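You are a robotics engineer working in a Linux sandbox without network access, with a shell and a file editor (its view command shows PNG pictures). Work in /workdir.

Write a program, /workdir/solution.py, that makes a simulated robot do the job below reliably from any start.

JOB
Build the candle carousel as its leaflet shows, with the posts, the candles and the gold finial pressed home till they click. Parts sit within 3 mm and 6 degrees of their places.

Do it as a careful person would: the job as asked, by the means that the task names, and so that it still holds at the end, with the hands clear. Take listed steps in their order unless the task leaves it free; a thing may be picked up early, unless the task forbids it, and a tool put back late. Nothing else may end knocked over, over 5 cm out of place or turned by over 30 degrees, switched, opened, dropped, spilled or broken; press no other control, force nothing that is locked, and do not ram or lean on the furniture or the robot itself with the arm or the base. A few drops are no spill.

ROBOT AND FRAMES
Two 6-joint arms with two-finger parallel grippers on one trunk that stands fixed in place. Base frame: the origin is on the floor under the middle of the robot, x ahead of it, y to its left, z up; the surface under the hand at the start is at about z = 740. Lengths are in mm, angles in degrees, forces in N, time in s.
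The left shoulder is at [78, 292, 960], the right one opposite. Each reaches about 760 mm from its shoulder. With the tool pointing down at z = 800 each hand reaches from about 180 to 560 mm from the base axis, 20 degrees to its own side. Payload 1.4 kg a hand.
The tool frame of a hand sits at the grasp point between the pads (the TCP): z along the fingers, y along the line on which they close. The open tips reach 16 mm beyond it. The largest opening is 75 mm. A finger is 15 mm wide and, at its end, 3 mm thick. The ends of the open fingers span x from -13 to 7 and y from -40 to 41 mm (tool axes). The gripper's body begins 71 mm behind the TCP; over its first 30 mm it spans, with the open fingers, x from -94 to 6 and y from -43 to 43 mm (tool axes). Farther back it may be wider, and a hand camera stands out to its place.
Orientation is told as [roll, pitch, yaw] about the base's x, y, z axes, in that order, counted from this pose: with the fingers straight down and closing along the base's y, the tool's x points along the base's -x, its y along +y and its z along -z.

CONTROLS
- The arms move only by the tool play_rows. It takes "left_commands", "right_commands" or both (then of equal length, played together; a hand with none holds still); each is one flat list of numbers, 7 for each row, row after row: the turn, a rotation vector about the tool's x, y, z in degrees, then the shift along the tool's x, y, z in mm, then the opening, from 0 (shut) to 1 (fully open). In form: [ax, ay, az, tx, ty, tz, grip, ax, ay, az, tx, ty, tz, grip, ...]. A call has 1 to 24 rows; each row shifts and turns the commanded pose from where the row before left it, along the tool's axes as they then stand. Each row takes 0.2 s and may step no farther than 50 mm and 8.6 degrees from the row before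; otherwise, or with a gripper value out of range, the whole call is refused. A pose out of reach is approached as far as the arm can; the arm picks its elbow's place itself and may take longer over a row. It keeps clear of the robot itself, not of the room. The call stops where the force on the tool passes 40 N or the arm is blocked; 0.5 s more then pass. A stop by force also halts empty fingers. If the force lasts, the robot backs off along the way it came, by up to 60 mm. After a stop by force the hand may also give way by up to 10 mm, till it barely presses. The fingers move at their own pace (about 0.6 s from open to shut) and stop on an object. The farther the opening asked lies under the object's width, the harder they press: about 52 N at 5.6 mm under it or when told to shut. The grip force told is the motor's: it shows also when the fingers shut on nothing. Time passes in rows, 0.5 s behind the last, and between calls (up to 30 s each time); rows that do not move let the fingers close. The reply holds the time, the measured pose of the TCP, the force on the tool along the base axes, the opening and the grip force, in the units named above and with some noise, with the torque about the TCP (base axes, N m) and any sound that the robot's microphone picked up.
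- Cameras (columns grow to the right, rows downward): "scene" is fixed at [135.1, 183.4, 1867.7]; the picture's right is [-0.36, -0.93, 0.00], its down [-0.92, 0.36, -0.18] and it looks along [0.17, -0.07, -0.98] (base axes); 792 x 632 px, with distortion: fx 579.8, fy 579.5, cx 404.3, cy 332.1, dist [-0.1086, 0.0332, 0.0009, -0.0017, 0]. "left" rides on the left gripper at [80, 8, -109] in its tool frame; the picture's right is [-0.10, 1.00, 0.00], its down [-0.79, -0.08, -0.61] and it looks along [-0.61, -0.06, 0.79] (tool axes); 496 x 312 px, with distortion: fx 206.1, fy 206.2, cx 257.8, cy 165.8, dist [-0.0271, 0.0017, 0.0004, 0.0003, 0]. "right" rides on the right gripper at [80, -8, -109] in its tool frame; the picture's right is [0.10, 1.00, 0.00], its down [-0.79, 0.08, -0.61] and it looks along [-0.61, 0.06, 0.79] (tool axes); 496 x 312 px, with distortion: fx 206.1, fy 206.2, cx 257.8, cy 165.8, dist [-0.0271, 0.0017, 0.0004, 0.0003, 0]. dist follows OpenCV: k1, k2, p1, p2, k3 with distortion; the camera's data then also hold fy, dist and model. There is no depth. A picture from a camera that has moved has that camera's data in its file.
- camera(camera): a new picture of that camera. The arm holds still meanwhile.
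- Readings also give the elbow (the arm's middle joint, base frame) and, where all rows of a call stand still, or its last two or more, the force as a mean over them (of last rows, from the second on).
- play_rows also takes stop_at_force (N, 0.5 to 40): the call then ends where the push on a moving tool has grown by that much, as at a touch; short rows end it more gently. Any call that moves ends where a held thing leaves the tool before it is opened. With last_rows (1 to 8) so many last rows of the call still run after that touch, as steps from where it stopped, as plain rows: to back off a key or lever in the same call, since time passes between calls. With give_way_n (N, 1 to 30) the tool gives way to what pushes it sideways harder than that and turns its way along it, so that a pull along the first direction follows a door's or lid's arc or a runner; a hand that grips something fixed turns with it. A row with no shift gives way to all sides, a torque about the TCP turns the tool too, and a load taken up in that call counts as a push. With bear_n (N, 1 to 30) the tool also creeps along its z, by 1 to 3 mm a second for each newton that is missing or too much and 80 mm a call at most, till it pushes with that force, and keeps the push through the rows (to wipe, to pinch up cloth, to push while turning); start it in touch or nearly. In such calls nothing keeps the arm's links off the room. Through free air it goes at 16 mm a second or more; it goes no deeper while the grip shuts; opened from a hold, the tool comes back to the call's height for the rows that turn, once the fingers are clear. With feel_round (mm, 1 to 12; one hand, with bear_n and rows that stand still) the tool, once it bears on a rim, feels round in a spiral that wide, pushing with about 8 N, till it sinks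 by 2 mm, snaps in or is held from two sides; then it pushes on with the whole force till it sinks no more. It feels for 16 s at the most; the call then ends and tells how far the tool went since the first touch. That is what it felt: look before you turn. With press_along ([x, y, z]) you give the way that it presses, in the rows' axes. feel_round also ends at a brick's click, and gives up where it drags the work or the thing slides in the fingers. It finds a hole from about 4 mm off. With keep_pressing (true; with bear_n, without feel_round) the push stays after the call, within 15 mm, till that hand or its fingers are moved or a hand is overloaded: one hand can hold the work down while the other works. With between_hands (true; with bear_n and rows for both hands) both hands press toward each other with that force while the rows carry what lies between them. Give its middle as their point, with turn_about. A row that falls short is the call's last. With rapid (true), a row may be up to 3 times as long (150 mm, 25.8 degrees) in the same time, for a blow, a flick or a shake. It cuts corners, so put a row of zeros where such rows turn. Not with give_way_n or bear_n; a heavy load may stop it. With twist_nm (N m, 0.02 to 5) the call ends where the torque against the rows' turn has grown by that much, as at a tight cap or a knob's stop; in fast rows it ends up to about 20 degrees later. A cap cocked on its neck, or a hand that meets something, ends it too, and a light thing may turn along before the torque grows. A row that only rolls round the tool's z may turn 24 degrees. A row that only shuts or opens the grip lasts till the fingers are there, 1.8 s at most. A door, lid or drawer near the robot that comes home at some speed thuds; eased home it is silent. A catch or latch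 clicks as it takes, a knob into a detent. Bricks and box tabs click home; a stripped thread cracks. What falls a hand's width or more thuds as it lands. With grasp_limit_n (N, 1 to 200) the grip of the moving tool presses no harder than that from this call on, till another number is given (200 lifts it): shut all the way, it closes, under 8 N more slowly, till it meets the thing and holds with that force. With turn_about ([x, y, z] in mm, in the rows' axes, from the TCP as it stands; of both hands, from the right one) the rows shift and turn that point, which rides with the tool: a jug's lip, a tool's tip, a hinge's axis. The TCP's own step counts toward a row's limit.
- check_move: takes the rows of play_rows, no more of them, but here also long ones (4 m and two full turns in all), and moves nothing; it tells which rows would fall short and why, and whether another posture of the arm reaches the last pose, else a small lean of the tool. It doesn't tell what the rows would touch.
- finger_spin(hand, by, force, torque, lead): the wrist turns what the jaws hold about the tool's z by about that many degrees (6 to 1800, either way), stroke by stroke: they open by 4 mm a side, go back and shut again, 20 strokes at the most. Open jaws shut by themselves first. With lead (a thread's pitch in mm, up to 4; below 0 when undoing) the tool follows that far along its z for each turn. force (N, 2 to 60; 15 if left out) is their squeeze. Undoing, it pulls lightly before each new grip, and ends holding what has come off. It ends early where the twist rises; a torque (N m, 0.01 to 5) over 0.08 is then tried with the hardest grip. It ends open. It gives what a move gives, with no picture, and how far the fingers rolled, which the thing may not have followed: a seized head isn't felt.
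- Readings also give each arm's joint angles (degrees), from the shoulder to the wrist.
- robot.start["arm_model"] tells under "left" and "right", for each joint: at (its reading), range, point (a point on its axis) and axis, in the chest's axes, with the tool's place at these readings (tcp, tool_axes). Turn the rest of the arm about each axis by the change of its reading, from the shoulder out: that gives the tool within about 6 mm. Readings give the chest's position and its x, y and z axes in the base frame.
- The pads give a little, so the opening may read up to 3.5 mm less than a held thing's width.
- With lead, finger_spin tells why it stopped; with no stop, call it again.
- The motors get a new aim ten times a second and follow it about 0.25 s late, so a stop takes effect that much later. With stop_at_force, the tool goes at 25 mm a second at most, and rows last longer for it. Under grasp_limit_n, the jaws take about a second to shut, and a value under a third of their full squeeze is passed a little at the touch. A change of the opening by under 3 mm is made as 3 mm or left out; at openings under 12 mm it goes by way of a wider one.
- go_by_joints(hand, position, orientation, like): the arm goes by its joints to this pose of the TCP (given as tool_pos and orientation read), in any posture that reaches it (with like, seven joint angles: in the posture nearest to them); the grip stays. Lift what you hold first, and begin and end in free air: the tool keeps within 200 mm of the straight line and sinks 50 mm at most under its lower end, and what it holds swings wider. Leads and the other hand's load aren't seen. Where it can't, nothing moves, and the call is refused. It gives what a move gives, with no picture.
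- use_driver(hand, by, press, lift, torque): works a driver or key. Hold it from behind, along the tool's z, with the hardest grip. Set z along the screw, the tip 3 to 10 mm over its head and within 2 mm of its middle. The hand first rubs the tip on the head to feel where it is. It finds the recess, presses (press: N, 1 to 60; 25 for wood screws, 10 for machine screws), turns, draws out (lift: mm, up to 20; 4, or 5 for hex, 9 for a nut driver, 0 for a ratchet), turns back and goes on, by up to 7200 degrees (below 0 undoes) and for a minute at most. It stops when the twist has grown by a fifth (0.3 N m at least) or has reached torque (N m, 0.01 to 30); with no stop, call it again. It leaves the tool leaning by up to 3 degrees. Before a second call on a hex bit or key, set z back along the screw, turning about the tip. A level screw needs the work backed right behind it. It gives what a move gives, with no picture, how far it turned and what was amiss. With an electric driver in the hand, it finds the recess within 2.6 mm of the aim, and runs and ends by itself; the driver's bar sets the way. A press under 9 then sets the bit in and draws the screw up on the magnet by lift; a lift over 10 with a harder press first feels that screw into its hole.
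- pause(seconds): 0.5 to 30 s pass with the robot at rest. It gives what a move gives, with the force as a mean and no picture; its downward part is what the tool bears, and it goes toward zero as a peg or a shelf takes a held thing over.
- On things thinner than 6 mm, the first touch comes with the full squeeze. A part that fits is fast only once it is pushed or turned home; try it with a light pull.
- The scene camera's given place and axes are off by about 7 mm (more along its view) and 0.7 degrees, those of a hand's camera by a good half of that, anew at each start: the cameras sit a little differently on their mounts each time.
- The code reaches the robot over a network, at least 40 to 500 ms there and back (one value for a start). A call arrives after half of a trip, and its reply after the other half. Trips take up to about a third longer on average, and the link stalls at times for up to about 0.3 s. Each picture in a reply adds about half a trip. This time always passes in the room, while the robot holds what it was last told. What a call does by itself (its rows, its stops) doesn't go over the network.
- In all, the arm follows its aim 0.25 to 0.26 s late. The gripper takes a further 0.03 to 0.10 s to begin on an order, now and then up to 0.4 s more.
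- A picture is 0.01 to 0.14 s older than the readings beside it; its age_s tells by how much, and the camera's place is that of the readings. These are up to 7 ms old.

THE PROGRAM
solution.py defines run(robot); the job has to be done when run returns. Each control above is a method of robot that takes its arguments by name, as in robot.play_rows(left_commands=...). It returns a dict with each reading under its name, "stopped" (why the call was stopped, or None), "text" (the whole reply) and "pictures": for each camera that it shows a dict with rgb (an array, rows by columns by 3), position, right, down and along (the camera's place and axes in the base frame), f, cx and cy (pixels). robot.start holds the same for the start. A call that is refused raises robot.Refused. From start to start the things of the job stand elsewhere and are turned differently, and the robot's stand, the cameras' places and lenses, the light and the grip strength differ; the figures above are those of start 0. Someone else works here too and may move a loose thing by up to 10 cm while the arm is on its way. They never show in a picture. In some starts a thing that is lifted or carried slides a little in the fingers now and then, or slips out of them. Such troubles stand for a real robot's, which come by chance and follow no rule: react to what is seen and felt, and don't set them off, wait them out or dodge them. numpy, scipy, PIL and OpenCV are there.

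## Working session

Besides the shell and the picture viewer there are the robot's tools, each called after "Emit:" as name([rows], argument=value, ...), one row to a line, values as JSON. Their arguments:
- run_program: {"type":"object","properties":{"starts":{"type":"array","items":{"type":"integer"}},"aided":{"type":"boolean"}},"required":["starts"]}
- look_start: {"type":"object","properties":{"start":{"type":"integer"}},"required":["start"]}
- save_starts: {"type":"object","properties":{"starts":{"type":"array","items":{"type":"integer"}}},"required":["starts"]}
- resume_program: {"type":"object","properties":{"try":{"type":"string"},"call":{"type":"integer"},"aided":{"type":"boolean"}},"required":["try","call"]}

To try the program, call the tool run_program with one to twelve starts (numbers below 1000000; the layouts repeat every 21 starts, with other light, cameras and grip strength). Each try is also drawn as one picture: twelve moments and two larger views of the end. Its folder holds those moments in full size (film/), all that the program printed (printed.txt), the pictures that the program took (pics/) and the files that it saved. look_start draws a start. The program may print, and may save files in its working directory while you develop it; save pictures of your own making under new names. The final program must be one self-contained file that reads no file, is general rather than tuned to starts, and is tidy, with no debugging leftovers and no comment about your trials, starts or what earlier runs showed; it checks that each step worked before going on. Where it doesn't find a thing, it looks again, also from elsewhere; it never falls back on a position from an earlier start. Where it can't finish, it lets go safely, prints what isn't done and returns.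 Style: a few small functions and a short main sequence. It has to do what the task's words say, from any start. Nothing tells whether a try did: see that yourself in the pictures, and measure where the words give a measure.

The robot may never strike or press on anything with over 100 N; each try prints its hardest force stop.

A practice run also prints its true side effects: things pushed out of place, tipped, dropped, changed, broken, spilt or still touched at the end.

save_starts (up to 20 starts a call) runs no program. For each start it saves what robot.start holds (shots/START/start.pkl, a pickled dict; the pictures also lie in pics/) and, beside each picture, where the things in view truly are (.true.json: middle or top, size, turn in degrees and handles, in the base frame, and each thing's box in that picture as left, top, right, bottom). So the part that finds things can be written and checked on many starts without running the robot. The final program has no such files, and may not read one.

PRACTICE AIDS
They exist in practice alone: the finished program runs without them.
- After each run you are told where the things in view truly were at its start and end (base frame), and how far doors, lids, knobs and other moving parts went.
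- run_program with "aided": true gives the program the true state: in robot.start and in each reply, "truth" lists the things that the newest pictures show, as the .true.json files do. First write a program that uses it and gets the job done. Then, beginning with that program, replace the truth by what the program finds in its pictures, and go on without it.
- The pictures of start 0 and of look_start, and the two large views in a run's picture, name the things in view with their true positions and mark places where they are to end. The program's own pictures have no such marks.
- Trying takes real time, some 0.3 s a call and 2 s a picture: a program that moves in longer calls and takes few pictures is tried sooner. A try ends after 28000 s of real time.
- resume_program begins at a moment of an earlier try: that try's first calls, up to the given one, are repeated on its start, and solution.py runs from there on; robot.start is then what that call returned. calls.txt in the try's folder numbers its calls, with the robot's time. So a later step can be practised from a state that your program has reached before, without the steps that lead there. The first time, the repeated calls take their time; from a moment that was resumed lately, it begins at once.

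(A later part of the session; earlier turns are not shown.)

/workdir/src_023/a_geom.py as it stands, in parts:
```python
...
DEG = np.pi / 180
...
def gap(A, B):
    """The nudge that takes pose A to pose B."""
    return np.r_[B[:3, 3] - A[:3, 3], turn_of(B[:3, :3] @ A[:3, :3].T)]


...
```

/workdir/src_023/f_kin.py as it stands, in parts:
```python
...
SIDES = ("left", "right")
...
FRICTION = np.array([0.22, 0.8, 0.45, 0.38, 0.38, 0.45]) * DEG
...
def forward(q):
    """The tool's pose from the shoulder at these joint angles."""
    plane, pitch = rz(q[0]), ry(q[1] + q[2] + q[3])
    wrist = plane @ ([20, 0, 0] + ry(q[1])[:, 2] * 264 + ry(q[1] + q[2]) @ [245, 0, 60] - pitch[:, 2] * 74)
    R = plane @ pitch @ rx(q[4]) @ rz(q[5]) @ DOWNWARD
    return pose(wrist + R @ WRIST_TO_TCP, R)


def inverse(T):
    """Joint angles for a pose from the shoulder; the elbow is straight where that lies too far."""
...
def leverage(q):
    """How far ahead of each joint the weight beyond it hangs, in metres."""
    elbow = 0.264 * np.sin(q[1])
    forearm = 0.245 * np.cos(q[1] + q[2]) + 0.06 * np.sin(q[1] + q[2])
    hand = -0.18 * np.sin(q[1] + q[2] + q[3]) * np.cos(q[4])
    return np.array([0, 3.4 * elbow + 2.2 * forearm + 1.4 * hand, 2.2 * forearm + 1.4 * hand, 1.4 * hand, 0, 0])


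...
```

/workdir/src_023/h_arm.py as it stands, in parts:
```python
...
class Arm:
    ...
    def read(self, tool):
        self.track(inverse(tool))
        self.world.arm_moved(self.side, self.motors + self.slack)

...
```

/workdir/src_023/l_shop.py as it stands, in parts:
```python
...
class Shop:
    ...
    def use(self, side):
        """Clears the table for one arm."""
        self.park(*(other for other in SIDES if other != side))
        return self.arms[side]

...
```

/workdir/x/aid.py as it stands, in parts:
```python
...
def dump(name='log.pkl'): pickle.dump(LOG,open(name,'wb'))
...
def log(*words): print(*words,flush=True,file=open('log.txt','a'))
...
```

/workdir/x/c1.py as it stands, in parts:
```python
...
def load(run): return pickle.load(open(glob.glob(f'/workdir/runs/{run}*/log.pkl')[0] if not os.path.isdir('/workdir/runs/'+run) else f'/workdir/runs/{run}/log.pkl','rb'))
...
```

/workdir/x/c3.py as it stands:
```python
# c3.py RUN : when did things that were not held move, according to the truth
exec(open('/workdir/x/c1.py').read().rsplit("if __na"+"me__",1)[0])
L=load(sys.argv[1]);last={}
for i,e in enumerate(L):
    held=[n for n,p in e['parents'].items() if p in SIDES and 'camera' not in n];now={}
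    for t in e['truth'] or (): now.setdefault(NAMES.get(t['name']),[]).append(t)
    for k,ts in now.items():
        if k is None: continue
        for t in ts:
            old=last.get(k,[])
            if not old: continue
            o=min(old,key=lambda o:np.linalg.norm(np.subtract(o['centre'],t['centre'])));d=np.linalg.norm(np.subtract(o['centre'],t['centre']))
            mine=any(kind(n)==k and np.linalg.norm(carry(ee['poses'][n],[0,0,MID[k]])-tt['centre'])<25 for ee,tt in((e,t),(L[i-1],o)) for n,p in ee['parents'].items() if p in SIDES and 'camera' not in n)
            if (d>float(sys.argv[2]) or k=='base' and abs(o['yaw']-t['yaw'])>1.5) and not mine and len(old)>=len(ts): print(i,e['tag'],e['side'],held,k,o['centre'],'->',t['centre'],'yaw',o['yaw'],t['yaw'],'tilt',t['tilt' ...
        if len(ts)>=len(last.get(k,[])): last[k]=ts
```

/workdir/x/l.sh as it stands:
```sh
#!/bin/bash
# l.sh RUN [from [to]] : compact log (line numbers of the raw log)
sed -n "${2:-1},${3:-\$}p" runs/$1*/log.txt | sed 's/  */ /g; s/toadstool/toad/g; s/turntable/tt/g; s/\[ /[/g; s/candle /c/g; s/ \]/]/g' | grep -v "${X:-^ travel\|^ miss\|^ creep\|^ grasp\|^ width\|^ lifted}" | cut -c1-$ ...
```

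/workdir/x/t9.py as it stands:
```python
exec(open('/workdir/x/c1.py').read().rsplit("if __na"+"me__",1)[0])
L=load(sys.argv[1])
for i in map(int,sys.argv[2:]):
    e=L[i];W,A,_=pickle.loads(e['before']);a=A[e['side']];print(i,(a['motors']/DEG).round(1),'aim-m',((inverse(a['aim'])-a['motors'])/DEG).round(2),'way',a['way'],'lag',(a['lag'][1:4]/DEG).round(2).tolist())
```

```bash
cd /workdir && python3 x/t9.py 023_start78 133 134 136 137 139 140 142 143 144 146 147; grep -h "^    hover" runs/02[23]_*/log.txt | wc -l; python3 - <<'E'
import glob,re,collections,numpy as np
H=collections.defaultdict(list)
for r in sorted(glob.glob('/workdir/runs/02[23]_*')):
    L=open(r+'/log.txt').read().split('\n');cur=None
    for l in L:
        m=re.match(r'\s+try (\w+)',l)
        if m: cur=m[1]
        m=re.match(r'\s+hover \[(.*?)\]',l)
        if m: H[cur].append([float(v) for v in m[1].split()])
rim=dict(turntable=31.5,toadstool=9.6,tree=9.6,post=13,candle=10.7,bridge=17,fan=33.2,finial=9.2)
for k,v in H.items():
    v=np.array(v);z=v[:,2]-rim[k];print(k,len(v),'z-rim',np.percentile(z,[0,5,25,50,75,100]).round(1),'n<2:',(z<2).sum(),'x',np.percentile(v[:,0],[0,25,50,75,100]).round(1))
E
```

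```text
133 [-26.8  26.  -17.7 -47.8   1.5   3.2] aim-m [ 0.38  1.63 -0.87 -0.3   0.24 -0.17] way [ 1.  1.  1. -1.  1. -1.] lag [[1.04, 0.2, 0.43], [0.37, -0.11, -0.14], [0.59, 0.27, 0.12]]
134 [-26.9  24.6 -12.2 -52.9   1.4   3.5] aim-m [ 0.18 -0.1  -0.67 -0.35  0.04  0.39] way [ 0. -1.  1. -1.  0.  1.] lag [[1.01, 0.22, 0.45], [0.3, -0.14, -0.22], [0.58, 0.28, 0.13]]
136 [-25.5  26.2 -17.2 -47.9  -4.8  -5.8] aim-m [ 0.47  1.63 -2.09  1.17 -0.54 -0.51] way [ 1.  1. -1.  1. -1. -1.] lag [[1.01, 0.23, 0.46], [0.3, -0.14, -0.22], [0.61, 0.31, 0.16]]
137 [-25.9  26.4 -14.9 -50.6  -4.2  -6. ] aim-m [-0.24  1.76 -0.95  0.01  0.32 -0.51] way [-1.  1.  1. -1.  1. -1.] lag [[1.02, 0.24, 0.46], [0.3, -0.14, -0.22], [0.58, 0.34, 0.18]]
139 [-25.8  27.9 -20.3 -44.8  -4.3  -6. ] aim-m [-0.01  1.52 -1.64  0.53  0.48  0.05] way [ 0.  1. -1.  1.  1.  0.] lag [[1.03, 0.24, 0.46], [0.38, -0.19, -0.31], [0.57, 0.33, 0.17]]
140 [-26.   25.9 -14.6 -50.2  -4.1  -6.1] aim-m [-0.2  -0.36 -0.29 -0.73  0.35  0.1 ] way [-1. -1.  1. -1.  1.  0.] lag [[1.02, 0.25, 0.46], [0.35, -0.2, -0.34], [0.6, 0.3, 0.16]]
142 [-25.8  27.8 -20.4 -44.9  -4.2  -6.1] aim-m [-0.02  1.59 -1.79  0.68  0.45  0.11] way [ 0.  1. -1.  1.  1.  0.] lag [[1.03, 0.26, 0.46], [0.43, -0.25, -0.41], [0.62, 0.31, 0.17]]
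143 [-25.8  26.4 -15.5 -50.1  -4.2  -6. ] aim-m [-0.02  0.21 -1.12 -0.24  0.53  0.5 ] way [ 0. -1.  1. -1.  1.  1.] lag [[0.97, 0.29, 0.5], [0.43, -0.25, -0.41], [0.61, 0.32, 0.17]]
144 [-25.8  26.3 -15.1 -50.7  -4.2  -5.9] aim-m [ 0.03  0.69 -2.1   0.52  0.38  0.2 ] way [-0. -0. -1. -0. -0. -0.] lag [[0.97, 0.29, 0.5], [0.43, -0.25, -0.41], [0.61, 0.32, 0.17]]
146 [-25.8  27.6 -20.3 -45.   -4.2  -6.1] aim-m [ 0.03  1.81 -2.13  0.85  0.61  0.08] way [ 0.  1. -1.  1.  1.  0.] lag [[1.0, 0.31, 0.52], [0.43, -0.25, -0.41], [0.63, 0.34, 0.18]]
147 [-25.8  25.9 -14.4 -50.5  -4.1  -6.1] aim-m [ 0.02  0.33 -1.45 -0.04  0.54  0.11] way [ 0. -1.  1. -1.  1.  0.] lag [[0.94, 0.34, 0.55], [0.43, -0.25, -0.41], [0.61, 0.37, 0.19]]
386
turntable 25 z-rim [-1.2 -0.5  2.1  4.2  5.   6.9] n<2: 5 x [-9.1 -1.5 -1.  -0.   2.4]
toadstool 52 z-rim [ 3.1  3.4  5.1  5.9  6.7 16.2] n<2: 0 x [-2.   1.1  1.9  2.6  4.6]
tree 28 z-rim [ 2.4  4.   5.1  5.7  6.7 11.4] n<2: 0 x [-0.6  1.   1.9  2.6  5.6]
post 72 z-rim [ 0.3  1.8  3.8  5.2  6.5 11.7] n<2: 4 x [-7.  -0.1  1.4  2.4  5.7]
candle 120 z-rim [-1.   2.4  4.1  5.2  6.5 16.8] n<2: 5 x [-2.4  0.5  1.5  2.6  5.6]
bridge 23 z-rim [ 6.6  6.7  8.7  9.9 11.9 13.7] n<2: 0 x [-1.7 -0.9 -0.1  0.6  2.5]
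fan 35 z-rim [-0.9 -0.1  2.1  4.2  6.9  8.4] n<2: 7 x [-7.5 -3.2 -1.4 -0.6  0.9]
finial 31 z-rim [-1.2  1.9  4.2  5.7  6.5  9.2] n<2: 2 x [-3.  -1.4 -0.   0.5  1.8]
```

```bash
cd /workdir && cat > x/t10.py <<'E'
exec(open('/workdir/x/c1.py').read().rsplit("if __na"+"me__",1)[0])
import glob
out={}
for r in sorted(glob.glob('/workdir/runs/02[23]_*')):
    L=pickle.load(open(r+'/log.pkl','rb'));rows=[]
    for i,e in enumerate(L):
        if e['side']=='scene' or 'before' not in e: continue
        W,A,_=pickle.loads(e['before']);a=A[e['side']]
        if (a['way']!=0).sum()<3: continue
        held=[n for n,p in W['parent'].items() if p==e['side'] and 'camera' not in n]
        rows.append((i,e['side'],a['motors'],inverse(a['aim'])-a['motors'],a['way'],a['lag'],held))
    out[r[-11:]]=rows
pickle.dump(out,open('/tmp/lags.pkl','wb'))
E
python3 x/t10.py && python3 - <<'E'
import pickle,numpy as np
exec(open('/workdir/src/a_geom.py').read());exec(open('/workdir/src/f_kin.py').read())
np.set_printoptions(precision=2,suppress=True,linewidth=170)
O=pickle.load(open('/tmp/lags.pkl','rb'))
allr=[]
for k,rows in O.items():
    for side in SIDES:
        R=[(r[3]-(r[5]*np.c_[r[4],np.ones(6),leverage(r[2])]).sum(1))/DEG*np.where(r[4]!=0,1,np.nan) for r in rows if r[1]==side]
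        if len(R)>5: allr.append(np.array(R))
A=np.vstack(allr);print(len(A));print('rms',np.sqrt(np.nanmean(A**2,0)));print('mad',1.48*np.nanmedian(abs(A),0));print('>0.6',np.nanmean(abs(A)>0.6,0),'>1.2',np.nanmean(abs(A)>1.2,0))
P=np.vstack([np.c_[R[:-1],R[1:]] for R in allr])
for j in range(6):
    a,b=P[:,j],P[:,6+j];ok=np.isfinite(a+b)&(abs(a)<3)&(abs(b)<3);big=ok&(abs(a)>0.6)
    print(j+1,'corr %.2f'%np.corrcoef(a[ok],b[ok])[0,1],'big',big.sum(),'next/prev median %.2f'%np.median(b[big]/a[big]) if big.any() else '')
E
```

```text
2497
rms [0.16 0.31 0.52 0.38 0.28 0.2 ]
mad [0.14 0.27 0.37 0.34 0.21 0.17]
>0.6 [0.   0.05 0.16 0.11 0.01 0.01] >1.2 [0.   0.   0.04 0.01 0.   0.  ]
1 corr 0.54 big 4 next/prev median 0.56
2 corr 0.21 big 119 next/prev median 0.30
3 corr 0.44 big 388 next/prev median 0.41
4 corr 0.31 big 265 next/prev median 0.27
5 corr 0.37 big 16 next/prev median 0.40
6 corr 0.35 big 11 next/prev median 0.59
```

```bash
cd /workdir && cat > x/t11.py <<'E'
import pickle,numpy as np
exec(open('/workdir/src/a_geom.py').read());exec(open('/workdir/src/f_kin.py').read())
np.set_printoptions(precision=2,suppress=True,linewidth=170)
O=pickle.load(open('/tmp/lags.pkl','rb'))
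seqs=[[r for r in rows if r[1]==side] for rows in O.values() for side in SIDES]
seqs=[s for s in seqs if len(s)>10]
import matplotlib;matplotlib.use('Agg');import matplotlib.pyplot as plt
fig,ax=plt.subplots(3,4,figsize=(16,10))
for n,j in enumerate((1,2,3)):
    X=[]
    for s in seqs:
        s=[r for r in s if r[4][j]!=0]
        q=np.array([r[2] for r in s]);y=np.array([r[3][j] for r in s])/DEG;w=np.array([r[4][j] for r in s])
        A=np.c_[w,np.ones(len(w))];c=np.linalg.lstsq(A,y,rcond=None)[0]
        X+=[np.c_[q/DEG,[leverage(x)[j] for x in q],y-A@c,w]]
    X=np.vstack(X)
    for k,(name,x) in enumerate((('q%d'%(j+1),X[:,j]),('lev',X[:,6]),('q2+q3',X[:,1]+X[:,2]),('q4-q3',X[:,3]-X[:,2]))):
        ax[n,k].scatter(x,X[:,7],c=X[:,8],s=4,cmap='coolwarm');ax[n,k].set_title(f'J{j+1} vs {name}');ax[n,k].set_ylim(-2.5,2.5)
plt.tight_layout();plt.savefig('v/s.png',dpi=70)
E
python3 x/t11.py
```

```text
Traceback (most recent call last):
  File "/workdir/x/t11.py", line 7, in <module>
    import matplotlib;matplotlib.use('Agg');import matplotlib.pyplot as plt
    ^^^^^^^^^^^^^^^^^
ModuleNotFoundError: No module named 'matplotlib'
```

```bash
cd /workdir && python3 - <<'E'
s=open('x/t11.py').read()
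s=s.replace("import matplotlib;matplotlib.use('Agg');import matplotlib.pyplot as plt\nfig,ax=plt.subplots(3,4,figsize=(16,10))","im=np.full((750,1200,3),255,np.uint8)")
s=s[:s.index("        ax[n,k]")]+"""        for a,b,w in zip((x-x.min())/np.ptp(x),X[:,7],X[:,8]): cv2.circle(im,(int(300*k+10+280*a),int(250*n+125-55*np.clip(b,-2.2,2.2))),1,(0,0,220) if w>0 else (220,0,0),-1)
        cv2.putText(im,f'J{j+1} vs {name} {x.min():.1f}..{x.max():.1f}',(300*k+10,250*n+15),0,0.45,(0,0,0))
cv2.imwrite('v/s.png',im)
"""
open('x/t11.py','w').write(s)
E
python3 x/t11.py
```

```text
(no output)
```

View /workdir/v/s.png

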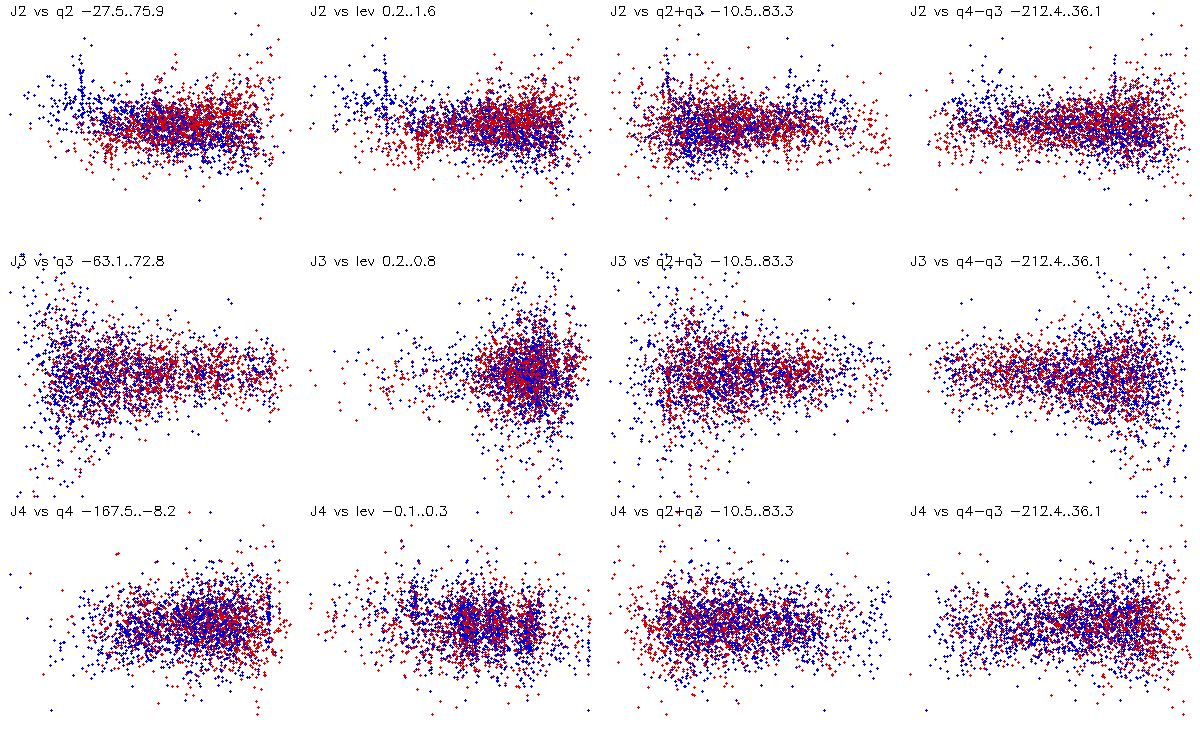

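```bash
cd /workdir && cat > x/t12.py <<'E'
import pickle,numpy as np
exec(open('/workdir/src/a_geom.py').read());exec(open('/workdir/src/f_kin.py').read())
np.set_printoptions(precision=1,suppress=True,linewidth=170)
O=pickle.load(open('/tmp/lags.pkl','rb'))
for k,rows in O.items():
  for side in SIDES:
    s=[r for r in rows if r[1]==side]
    if len(s)<40: continue
    E=np.array([gap(forward(r[2]+r[4]*FRICTION),forward(r[2]+r[3])) for r in s]);E[:,3:]/=DEG
    print(k,side[0],*[np.median(c,0)[:3] for c in np.array_split(E,6)])
E
python3 x/t12.py
```

```text
022_start11 r [-0.3  0.2  0.9] [0.  0.5 1.1] [0.  1.  1.6] [0.1 0.7 0.3] [ 0.8  1.1 -0.6] [1.6 1.4 0.4]
022_start13 l [ 1.3 -0.3  3. ] [-0.7 -0.3  2.2] [-1.2  1.   2.7] [0.3 0.4 5.5] [-0.3  0.4  4.9] [-1.3  1.   4.4]
022_start13 r [2.  0.5 2.3] [1.  1.4 1.7] [2.2 0.8 1.8] [2.4 0.8 1.2] [2.8 1.2 1. ] [3.2 1.7 1.3]
022_start14 l [ 0.8 -0.4  2. ] [-0.3 -0.8  0.6] [ 0.2 -1.2  1.2] [ 0.2 -0.7  0.4] [-0.   0.8 -1.1] [-1.4 -0.2 -1.5]
022_start15 l [-0.6 -0.4  1.7] [-1.  -0.8  3.1] [-1.8  0.4  0.7] [-2.  -0.4 -2.2] [-1.2  0.8 -2.6] [ 0.2 -0.1  1.3]
022_start15 r [-0.4  0.8  0.4] [-1.1 -0.3 -1. ] [-0.6  1.2 -1.4] [-1.9  3.3 -2. ] [-1.4  4.6 -0.5] [-1.8  5.1 -1.3]
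022_start17 r [0.8 0.3 1.4] [-0.   0.9  1.2] [0.3 0.8 2.5] [1.2 1.1 2.4] [1.  1.4 4. ] [1.7 1.8 3.8]
/022_start2 l [ 0.9 -0.1  2.6] [ 1.2 -0.   2.4] [1.9 1.3 1.2] [2.6 0.1 5. ] [ 1.5 -0.2  4.1] [1.1 0.8 3.4]
/022_start2 r [ 1.5 -0.1  1.4] [ 2.2 -0.4  0.1] [ 3.5 -1.4  2.1] [ 3.2 -0.9  1. ] [2.9 0.4 2.1] [ 3.3 -1.4  2.3]
022_start21 l [ 1.1 -0.2  0.6] [1.4 0.7 1.2] [1.7 0.8 1.7] [0.  1.4 3. ] [ 1.1 -0.2  2. ] [ 1.1 -1.8  0.3]
022_start22 l [ 1.2 -0.4  2.1] [ 1.9 -0.   1.5] [2.1 0.9 1.6] [1.5 2.  1.9] [1.6 2.5 2.4] [2.3 2.6 1.2]
022_start24 l [0.3 0.5 3. ] [-0.9  1.3  2.8] [-0.6  1.6  2.5] [-0.9  2.4  2.1] [0.1 1.2 3. ] [0.1 1.4 2.2]
022_start24 r [ 1.8 -0.1  1.7] [-0.3 -0.6  1.7] [-0.6 -0.3  2.6] [-0.6 -0.1  3.9] [-0.8  0.4  3.5] [-2.1  0.6  4.1]
022_start26 l [0.3 0.4 0. ] [ 0.9 -0.6  1.6] [-0.6 -1.  -0.1] [ 0.2 -1.4  0.8] [ 0.6 -0.7  2.8] [-1.4  0.1  2.4]
022_start26 r [0.9 0.6 1.4] [ 1.2 -0.4  2.7] [ 1.3 -0.2  1.6] [1.  0.2 2.7] [0.8 0.1 1.8] [1.4 0.2 1. ]
022_start29 l [ 0.8 -0.4  1.5] [ 1.7 -1.4  0.9] [ 1.5 -1.7  0.3] [ 1.  -1.5  1.2] [ 0.7 -1.4  1.7] [-0.  -1.9  0.1]
/022_start9 r [ 2.4 -1.1  2.5] [ 0.1 -1.7  1.5] [-0.1 -2.2  1.8] [ 0.3 -1.6  2.8] [ 1.  -1.4  0.9] [ 1.5 -1.8  1. ]
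023_start18 l [ 1.2 -0.1  2.5] [0.2 0.6 0.5] [2.9 1.5 4.2] [3.2 1.4 2.9] [ 1.8 -0.1  0.3] [ 1.  -0.4 -0.8]
023_start18 r [1.1 1.2 1.8] [2.6 1.4 2.1] [1.9 0.9 2.8] [1.2 0.1 2. ] [0.5 0.3 2.9] [1.  0.5 1.5]
023_start19 l [0.5 0.3 1.8] [ 0.2 -0.8  2.8] [-0.3 -1.9  1.8] [ 1.  -1.3  3.3] [ 0.2 -0.8  0.1] [-0.6 -0.4  0.3]
023_start25 l [ 0.9 -0.7  1.4] [ 0.4  0.8 -0.9] [ 1.   0.3 -2.3] [ 2.4 -0.2 -2.6] [ 2.9 -0.1 -2.1] [-0.1 -0.1  0. ]
023_start25 r [0.  0.4 1.8] [0.9 0.3 0.7] [0.6 0.8 2. ] [-0.1  0.1  3.1] [0.7 0.1 1.9] [ 0.2 -0.1  1.6]
023_start27 r [ 0.8 -0.7  1. ] [0.8 0.3 1.3] [2.  0.6 1.3] [2.1 1.  0.1] [1.8 1.8 0.2] [-0.1  0.7  0.2]
023_start28 l [ 1.2 -0.3  1.3] [ 0.7 -0.3  2.3] [-0.1  0.1  1.6] [0.4 0.6 1.2] [-1.4  1.4  0. ] [-0.6  1.6 -0.5]
023_start31 r [0.9 0.4 2.5] [0.3 1.2 1.9] [1.6 1.3 0.7] [1.1 0.2 1.7] [2.2 0.6 0.1] [ 1.8 -0.5  1.9]
023_start33 l [0.7 0.9 2.7] [1.  0.  1.6] [0.8 1.  0.3] [1.2 0.2 0.7] [ 1.8 -1.2  1.6] [ 0.8 -2.7  2.2]
023_start33 r [0.1 1.1 3.6] [-0.7  1.6  1.9] [-1.2  1.   3. ] [0.5 2.1 3.9] [-0.5  2.3  3. ] [-2.2  2.2  4.5]
023_start37 l [0.8 0.1 1.3] [0.8 0.5 0.9] [ 1.7  0.9 -0.8] [ 0.6 -0.5  1. ] [1.  0.1 3.2] [ 0.2 -0.1  1.3]
023_start41 l [0.9 0.1 1.5] [ 0.8 -0.3  1.1] [ 1.3 -0.8 -0.2] [ 1.5 -0.5 -0.9] [1.9 0.  0.6] [ 1.  -0.1 -0.9]
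023_start43 l [0.3 0.5 1.3] [ 0.4 -0.4  2.2] [-0.  -1.2  2.3] [1.5 0.1 2.6] [ 2.1 -0.   3.1] [1.  1.3 2.6]
023_start43 r [1.1 0.6 3.1] [-0.6  0.4  0.7] [-0.   0.2  0.6] [ 0.4 -0.5  1.4] [-0.7 -1.3  1.8] [-0.1 -0.9  2.8]
023_start50 l [ 1.4 -0.5  2.2] [ 0.7 -1.6  0.8] [ 1.  -2.   1.5] [ 0.  -1.7  1. ] [-0.6 -2.2  2.2] [-0.4 -2.9  2. ]
023_start78 l [ 0.5 -0.1  1.2] [ 0.5 -0.4  0. ] [ 4.  -1.5  1.2] [ 4.6 -1.2  1.5] [ 4.1 -0.4  1. ] [ 2.7 -0.2 -0.3]
023_start78 r [0.9 0.2 2.1] [1.8 0.3 1.9] [2.4 0.7 1.8] [1.9 0.3 0.9] [0.9 0.8 0.3] [0.4 0.4 3.1]
```

```bash
cd /workdir && X='^ zzz' W=170 x/l.sh 023_start37 416 440; echo; python3 x/c3.py 023_start37 6 | tail -8; echo; X='^ zzz' W=170 x/l.sh 023_start31 526 540; python3 x/c3.py 023_start31 6 | tail -12
```

```text
 seated c1 [0.3 0.28 -0.13 0.27 -0.17 0.] clicked True True
 survey scene 105 base 0.86, block 0.99, fan 0.98, bridge 0.91, tt 0.65, post 1 0.69, post 2 0.53, c2 0.50, c3 0.64, c4 0.55, toad 1 0.69, toad 2 0.72, tree 0.72
bridge 96 left 46 t 762.1
 travel right 2 err [1.37 -2.71 1.84] t 774.6 
 travel left 2 err [1.15 0.58 1.45] t 786.6 
 look 106 bridge 0.34 0.0/0.0
TROUBLE the bridge is not where it was
 survey left 107 block 0.99, fan 0.76, bridge 0.53, post 2 0.94, c3 0.88
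 survey scene 108 base 0.68, block 0.99, fan 0.97, bridge 0.91, finial 0.86, tt 0.46, post 1 0.60, post 2 0.53, c2 0.50, c4 0.57
 survey scene 109 base 0.70, block 0.99, fan 0.97, bridge 0.92, finial 0.86, tt 0.51, post 1 0.58, post 2 0.53, c2 0.51, c4 0.57
bridge 88 left 46 t 791.8
 travel left 1 err [-1.53 1.25 -1.84] t 797.2 
 look 110 bridge 0.38 0.0/0.0
TROUBLE the bridge is not where it was
 survey left 111 block 0.99, fan 0.72, bridge 0.56, post 2 1.00, c3 0.87
 travel left 2 err [-0.89 -0.12 1.76] t 815.5 
 survey scene 112 base 0.86, block 0.99, fan 0.97, bridge 0.95, finial 0.89, tt 0.59, post 1 0.65, post 2 0.53, c1 0.93, c2 0.51, c3 0.61, c4 0.56, toad 1 0.73, toad 2 0.
 survey scene 113 base 0.86, block 0.98, fan 0.97, bridge 0.96, finial 0.89, tt 0.58, post 1 0.65, post 2 0.53, c1 0.93, c2 0.57, c3 0.78, c4 0.64, toad 1 0.69, toad 2 0.
bridge 83 left 42 t 815.5
 travel left 2 err [-2.3 -0.23 -1.94] t 831.2 
 look 114 bridge 0.62 1.2/0.0
 travel left 1 err [-1.11 2.29 -0.75] t 836.4 
 look 115 bridge 0.45 1.3/0.1
 grasp err [-0.02 -2.61 -0.74]
 grasp err [0.23 -0.28 0.43]

5 look left [] turntable [490.0, 220.0, 829.0] -> [544.0, 205.0, 829.0] yaw 96.0 97.0 tilt 0
7 look left [] base [540.0, 27.0, 768.0] -> [525.0, 28.0, 768.0] yaw 96.0 97.0 tilt 0
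39 look left [] toadstool [507.0, -1.0, 797.0] -> [557.0, 21.0, 797.0] yaw -156.0 -122.0 tilt 0
39 look left [] toadstool [510.0, 56.0, 797.0] -> [515.0, 60.0, 797.0] yaw 8.0 74.0 tilt 0

 find hold 0.76 0.40 [-1.61 -0. 14.91]
 look 130 finial 0.81 0.2/0.2
 in hand [1.36 -2.21 -1.57 1.01 0.33 -6.26]
 try finial (0, 0) 68
 travel left 3 err [-3.32 -1.83 -2.95] t 800.2 
 look 131 tt 0.00 0.0/0.0, bridge 0.10 0.0/0.0, fan 0.28 0.0/0.0, finial 0.72 0.1/0.1
TROUBLE the base is not where it was
 survey left 132 tt 0.00, fan 0.19, finial 0.69
 spin of fan 4 0.16 next 0.16
 survey scene 133 base 0.08, block 0.97, tt 0.17, bridge 0.03, post 1 0.00, post 2 0.03, c2 0.00, c3 0.00, c4 0.00, fan 0.10, toad 1 0.01, tree 0.05, finial 0.61
 search base 0.74 None [500.83 19.09 768.37]
 spin of fan -8 0.64 next 0.14
 try finial (0, 0) 68
 travel left 1 err [-2.77 -1.99 -2.97] t 809.0 
 look 134 tt 0.57 2.6/0.0, bridge 0.11 0.0/0.0, fan 0.83 1.0/0.5, finial 0.67 0.0/0.0
131 look left ['finial'] tree [491.0, 10.0, 805.0] -> [497.0, -15.0, 805.0] yaw -102.0 -116.0 tilt 1
131 look left ['finial'] toadstool [516.0, 60.0, 797.0] -> [534.0, 29.0, 798.0] yaw -162.0 -173.0 tilt 1
131 look left ['finial'] toadstool [460.0, 57.0, 797.0] -> [478.0, 39.0, 797.0] yaw -36.0 -50.0 tilt 1
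131 look left ['finial'] bridge [489.0, 43.0, 897.0] -> [501.0, 18.0, 906.0] yaw -104.0 -113.0 tilt 6
131 look left ['finial'] fan [489.0, 42.0, 923.0] -> [501.0, 17.0, 925.0] yaw -163.0 -177.0 tilt 5
131 look left ['finial'] post [507.0, 118.0, 833.0] -> [536.0, 88.0, 833.0] yaw -93.0 -105.0 tilt 0
131 look left ['finial'] post [471.0, -34.0, 833.0] -> [470.0, -53.0, 833.0] yaw -63.0 -75.0 tilt 0
131 look left ['finial'] candle [415.0, 0.0, 793.0] -> [422.0, -8.0, 793.0] yaw -64.0 -76.0 tilt 0
131 look left ['finial'] candle [442.0, 113.0, 793.0] -> [472.0, 97.0, 793.0] yaw -33.0 -45.0 tilt 0
131 look left ['finial'] candle [563.0, 84.0, 793.0] -> [584.0, 44.0, 793.0] yaw -34.0 -46.0 tilt 0
131 look left ['finial'] candle [536.0, -29.0, 793.0] -> [534.0, -61.0, 793.0] yaw -13.0 -25.0 tilt 0
137 look left ['finial'] bridge [501.0, 18.0, 906.0] -> [503.0, 17.0, 897.0] yaw -113.0 -115.0 tilt 0
```

```bash
cd /workdir && cat x/pics.py; python3 x/pics.py 023_start31:130 023_start31:131 023_start31:133 023_start31:134 023_start31:136 023_start31:137; X='^ zzz' W=170 x/l.sh 023_start31 515 526;  X='^ miss\|^ creep' W=170 x/l.sh 023_start31 540 587; grep -n "" runs/023_start31/calls.txt | awk -F'[ =]' '1' | grep -n "79[0-9]\.\|80[0-1]\." | cut -c1-200 | head
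```

```text
# pics.py RUN:idx ... : whole hand pictures (turned upright) side by side
exec(open('/workdir/x/c1.py').read().rsplit("if __na"+"me__",1)[0]);C={};ims=[]
for a in sys.argv[1:]:
    r,i=a.split(':');L=C.setdefault(r,None) or load(r);C[r]=L;e=L[int(i)];im=np.ascontiguousarray((255*(e['pic']['rgb'][...,::-1]/255.)**.75).astype(np.uint8))
    im=cv2.rotate(im,cv2.ROTATE_180) if e['side']!='scene' else cv2.resize(im[100:520,60:728],(496,312));cv2.putText(im,a[4:],(4,16),0,.55,(0,0,255),2);ims.append(im)
c=min(3,len(ims));ims+=[ims[0]*0]*(-len(ims)%c);cv2.imwrite('/workdir/v/s.png',np.vstack([np.hstack(ims[k:k+c]) for k in range(0,len(ims),c)]))
 survey left 127 base 0.88, block 1.00, tt 0.83, bridge 0.97, post 1 0.85, post 2 0.90, c1 0.96, c3 0.99, fan 0.66, toad 1 0.72, toad 2 0.64, tree 0.82
 search finial 0.86 None [574.11 217.53 750.6]
finial 56 left 84 t 773.5
 travel left 2 err [-4.09 -3.69 -0.19] t 781.4 
 look 128 finial 0.73 1.3/0.4
 travel left 1 err [-1.9 -0.39 -1.21] t 784.1 
 look 129 finial 0.85 2.4/0.4
 grasp err [1.25 2.57 -0.04]
 grasp err [0.29 0.88 0.1]
 width 20.3 58.2 
 lifted 20.3 askew 10 
 find hold 0.76 0.40 [-1.61 -0. 14.91]
 look 134 tt 0.57 2.6/0.0, bridge 0.11 0.0/0.0, fan 0.83 1.0/0.5, finial 0.67 0.0/0.0
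 hover [-1.89 -2.7 13.53] tilt 0.3 F [1. -0. 2.] t 812.2 
 look 135 tt 0.63 0.4/0.0, bridge 0.09 0.0/0.0, post 1 0.09 0.0/0.0, fan 0.67 0.2/0.0, finial 0.70 0.0/0.0
 look 136 tt 0.54 0.5/0.0, bridge 0.11 0.0/0.0, fan 0.67 0.2/0.0, finial 0.69 0.0/0.0
 drop [-0.23 -0.34 9.76] tilt 0.3 F [-1. 1. 1.] t 819.4 
 sink [0.69 -1.21 8.05] tilt 1.3 F [-1. 0. 3.] t 821.7 
 sink [3.57 -2.15 7.87] tilt 2.5 F [-0. 0. 3.] t 824.0 
 MISS [3.57 -2.15 7.87] tilt 2.5 F [-0. 0. 3.] t 824.0 
 look 137 tt 0.83 1.4/0.0, bridge 0.79 0.4/0.1, fan 0.66 1.1/1.0, finial 0.66 0.0/0.0
 try finial (0, 0) 68
 travel left 1 err [-1.98 -2.91 0.08] t 829.0 
 look 138 tt 0.88 2.4/1.0, bridge 0.87 0.2/0.0, fan 0.87 1.6/0.1, finial 0.68 0.0/0.0
 hover [-1.39 0.73 13.29] tilt 0.4 F [0. -1. 2.] t 831.9 
 look 139 tt 0.86 0.9/0.0, bridge 0.96 0.8/0.1, post 1 0.68 0.6/0.1, fan 0.79 0.3/0.1, finial 0.66 0.0/0.0
 drop [-1.01 0.52 4.92] tilt 0.6 F [-0. -0. 1.] t 834.5 
 sink [-0.62 -2.65 1.45] tilt 0.1 F [1. 1. 2.] t 836.8 
 sink [1.31 -0. 1.32] tilt 0.8 F [0. 0. 2.] t 838.3 
 look 140 tt 1.00 1.7/0.0, bridge 0.69 0.9/0.1, post 1 0.88 1.0/0.0, fan 0.71 0.8/0.7, finial 0.76 0.0/0.0
 in [2.08 -0.29 2.64] tilt 1.1 F [0. 1. -2.] t 839.4 
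 look 141 finial 0.96 3.1/2.2
 seated finial [-1.1 0.21 1.81 -0.31 -0.17 -0.] clicked False True
 survey scene 142 base 0.86, block 0.97, tt 0.57, bridge 0.66, post 1 0.57, post 2 0.62, c2 0.87, c3 0.77, c4 0.75, fan 0.80, toad 1 0.82, tree 0.88, finial 0.93
finial regrip left 35
 travel left 2 err [-1.46 -2.98 0.7] t 853.0 
 spin of fan -0 0.73 next 0.05
 look 143 base 0.81 0.8/0.0, tt 0.45 0.0/0.0, bridge 0.84 0.5/0.0, post 1 0.82 0.1/0.0, post 2 0.84 0.2/0.0, c1 0.89 0.1/0.0, fan 0.87 0.1/0.1, tree 0.74 0.2/0.0, finial 
 travel left 1 err [-1.11 -0.19 0.57] t 857.3 
 look 144 base 0.79 2.1/0.1, tt 0.42 0.0/0.0, bridge 0.84 0.8/0.0, post 1 0.85 0.3/0.0, post 2 0.86 0.1/0.0, c1 0.88 0.1/0.1, fan 0.83 0.1/0.1, tree 0.83 0.3/0.0, finial 
 grasp err [2.34 2.24 -1.42]
 grasp err [-0.24 -0.04 -0.55]
 width 20.3 58.0 
 press 8 [-1.53 -1.18 -0.35] tilt 0.3 F [0. 0. 7.] t 862.0 
 press 15 [-1.5 0.27 -1.78] tilt 0.5 F [-2. 1. 12.] t 863.5 
 press 22 [-0.91 -1.24 -4.22] tilt 0.5 F [-1. 0. 18.] t 865.0 heard: snap
 look 145 base 0.89 0.5/0.0, tt 0.49 0.2/0.0, bridge 0.84 0.2/0.0, post 1 0.76 0.1/0.0, post 2 0.85 0.1/0.0, c1 0.81 0.0/0.0, fan 0.83 0.3/0.1, tree 0.89 0.1/0.0, finial 
 seated finial [0.01 0.05 0.6 0.03 0.11 -0.] clicked True True
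BUILT None
 travel left 1 err [-1.68 -2.69 0.12] t 873.2 
 survey left 146 base 0.84, block 0.99, tt 0.74, bridge 0.64, post 1 0.84, post 2 0.83, c1 0.86, c2 0.85, c3 0.95, c4 0.95, fan 0.76, toad 1 0.97, toad 2 0.78, tree 0.80,
 travel left 1 err [-3.27 -2.34 -2.68] t 882.8 
 survey scene 147 base 0.85, block 0.97, tt 0.50, bridge 0.67, post 1 0.54, post 2 0.62, c2 0.78, c3 0.75, c4 0.78, fan 0.82, toad 1 0.86, tree 0.78, finial 0.96
418:418:418 795.4 s play_rows
419:419:419 800.2 s play_rows
420:420:420 800.4 s camera
```

View /workdir/v/s.png

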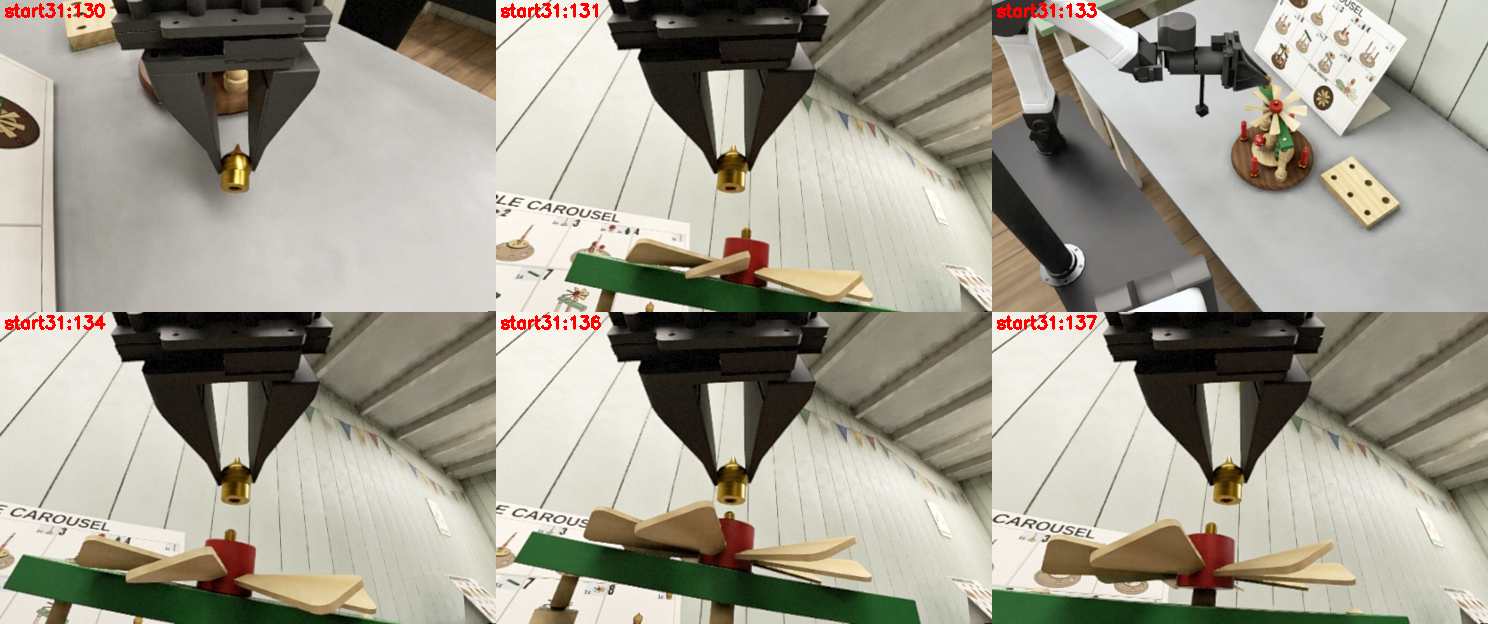

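```bash
cd /workdir && cat x/t8.py | head -20; sed -n 1,30p x/c1.py; sed -n 414,421p runs/023_start31/calls.txt; ls runs/023_start31 runs/023_start31/film
```

```text
exec(open('/workdir/x/c1.py').read().rsplit("if __na"+"me__",1)[0]);exec(open('/workdir/x/aid.py').read())
def world_at(run,i,s):
    e=load(run)[i];W=World(start(s));Wv,A,rest=pickle.loads(e['before']);vars(W).update(Wv);return W
if __name__=='__main__':
    W=world_at('022_start22',121,22);goal=W.pose('base')@pose([0,0,150]);print(goal[:3,3],W.pose('bridge')[:3,3])
    print('seat',{k:round(v[0]) for k,v in seatings(W,'bridge',goal).items()});print('pick',{k:round(v[0]) for k,v in holds(W,'bridge',W.pose('bridge'),64)})
    for side in SIDES:
        room=Room(W,side,goal[0,3]+35,changed={'bridge':goal})
        for lean in (25,35,42,48,55):
            for T in tool_poses('bridge',goal,hold('bridge',lean)):
                q,r=room.reserve(T);q2,r2=room.reserve(lifted(T,76))
                if r>-15: print(side,lean,(q/DEG).round(),'%.0f'%r,(q2/DEG).round(),'%.0f'%r2,'clear %.1f %.1f'%(room.clearance(T,hand_shape(side,48)),room.clearance(lifted(T,64),hand_shape(side,48))))
    for i in (4,):
        W=world_at('022_start22',i,22);print(buildable(W,W.pose('base')),W.pose('base')[:3,3],{k:round(v[0]) for k,v in seatings(W,'bridge',W.pose('base')@pose([0,0,150])).items()})
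    W=world_at('022_start22',121,22);print([(s,(W.state[W.rows[s+' offsets']]/DEG).round(1)) for s in SIDES])
    W=world_at('022_start22',4,22);print([(s,(W.state[W.rows[s+' offsets']]/DEG).round(1)) for s in SIDES])
# c1.py RUN name first last : believed minus true place of things in the logged looks, in the frame of the viewing direction
exec(open('/workdir/x/dev.py').read())
NAMES={'carousel base':'base','carousel turntable':'turntable','wooden fir tree':'tree','wooden toadstool':'toadstool','green bridge':'bridge','carousel fan wheel':'fan','turned post':'post','red carousel candle':'candle','gold finial':'finial','drilled storage block':'block'}
MID=dict(base=28.3,turntable=89.3,tree=31.5,toadstool=23.3,bridge=6.8,fan=12,post=73,candle=33,finial=17,block=11.4)
def load(run): return pickle.load(open(glob.glob(f'/workdir/runs/{run}*/log.pkl')[0] if not os.path.isdir('/workdir/runs/'+run) else f'/workdir/runs/{run}/log.pkl','rb'))
def true_of(e,n):
    p=carry(e['poses'][n],[0,0,MID[kind(n)]]);T=e['truth'];T=T['things'] if isinstance(T,dict) else T
    c=[t for t in T or () if NAMES.get(t['name'])==kind(n)]
    if not c: return None,None
    t=min(c,key=lambda t:np.linalg.norm(t['centre']-p));return p-t['centre'],t
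if __name__=='__main__':
    L=load(sys.argv[1]);names=[a.replace('_',' ') for a in sys.argv[2].split(',')]
    for i in range(int(sys.argv[3]),int(sys.argv[4])+1):
        e=L[i];a=e['cam'][:3,2];R=rz(np.arctan2(a[1],a[0]));out=[]
        for n in names:
            if n in e['poses']:
                d,t=true_of(e,n)
                if t: out.append(f"{n[:4]} {np.round(d@R,1)} {t['centre']} y{t['yaw']:.0f} t{t.get('tilt',0):.0f}")
        print(i,' | '.join(out))
414 786.6 s play_rows
415 788.5 s play_rows
416 788.7 s camera
417 789.3 s camera
418 795.4 s play_rows
419 800.2 s play_rows
420 800.4 s camera
421 802.7 s play_rows
runs/023_start31:
calls.txt
film
film.png
log.pkl
log.txt
pics
printed.txt
solution.py

runs/023_start31/film:
00_0s.png
01_57s.png
02_96s.png
03_155s.png
04_216s.png
05_286s.png
06_403s.png
07_519s.png
08_636s.png
09_745s.png
10_804s.png
11_883s.png
```

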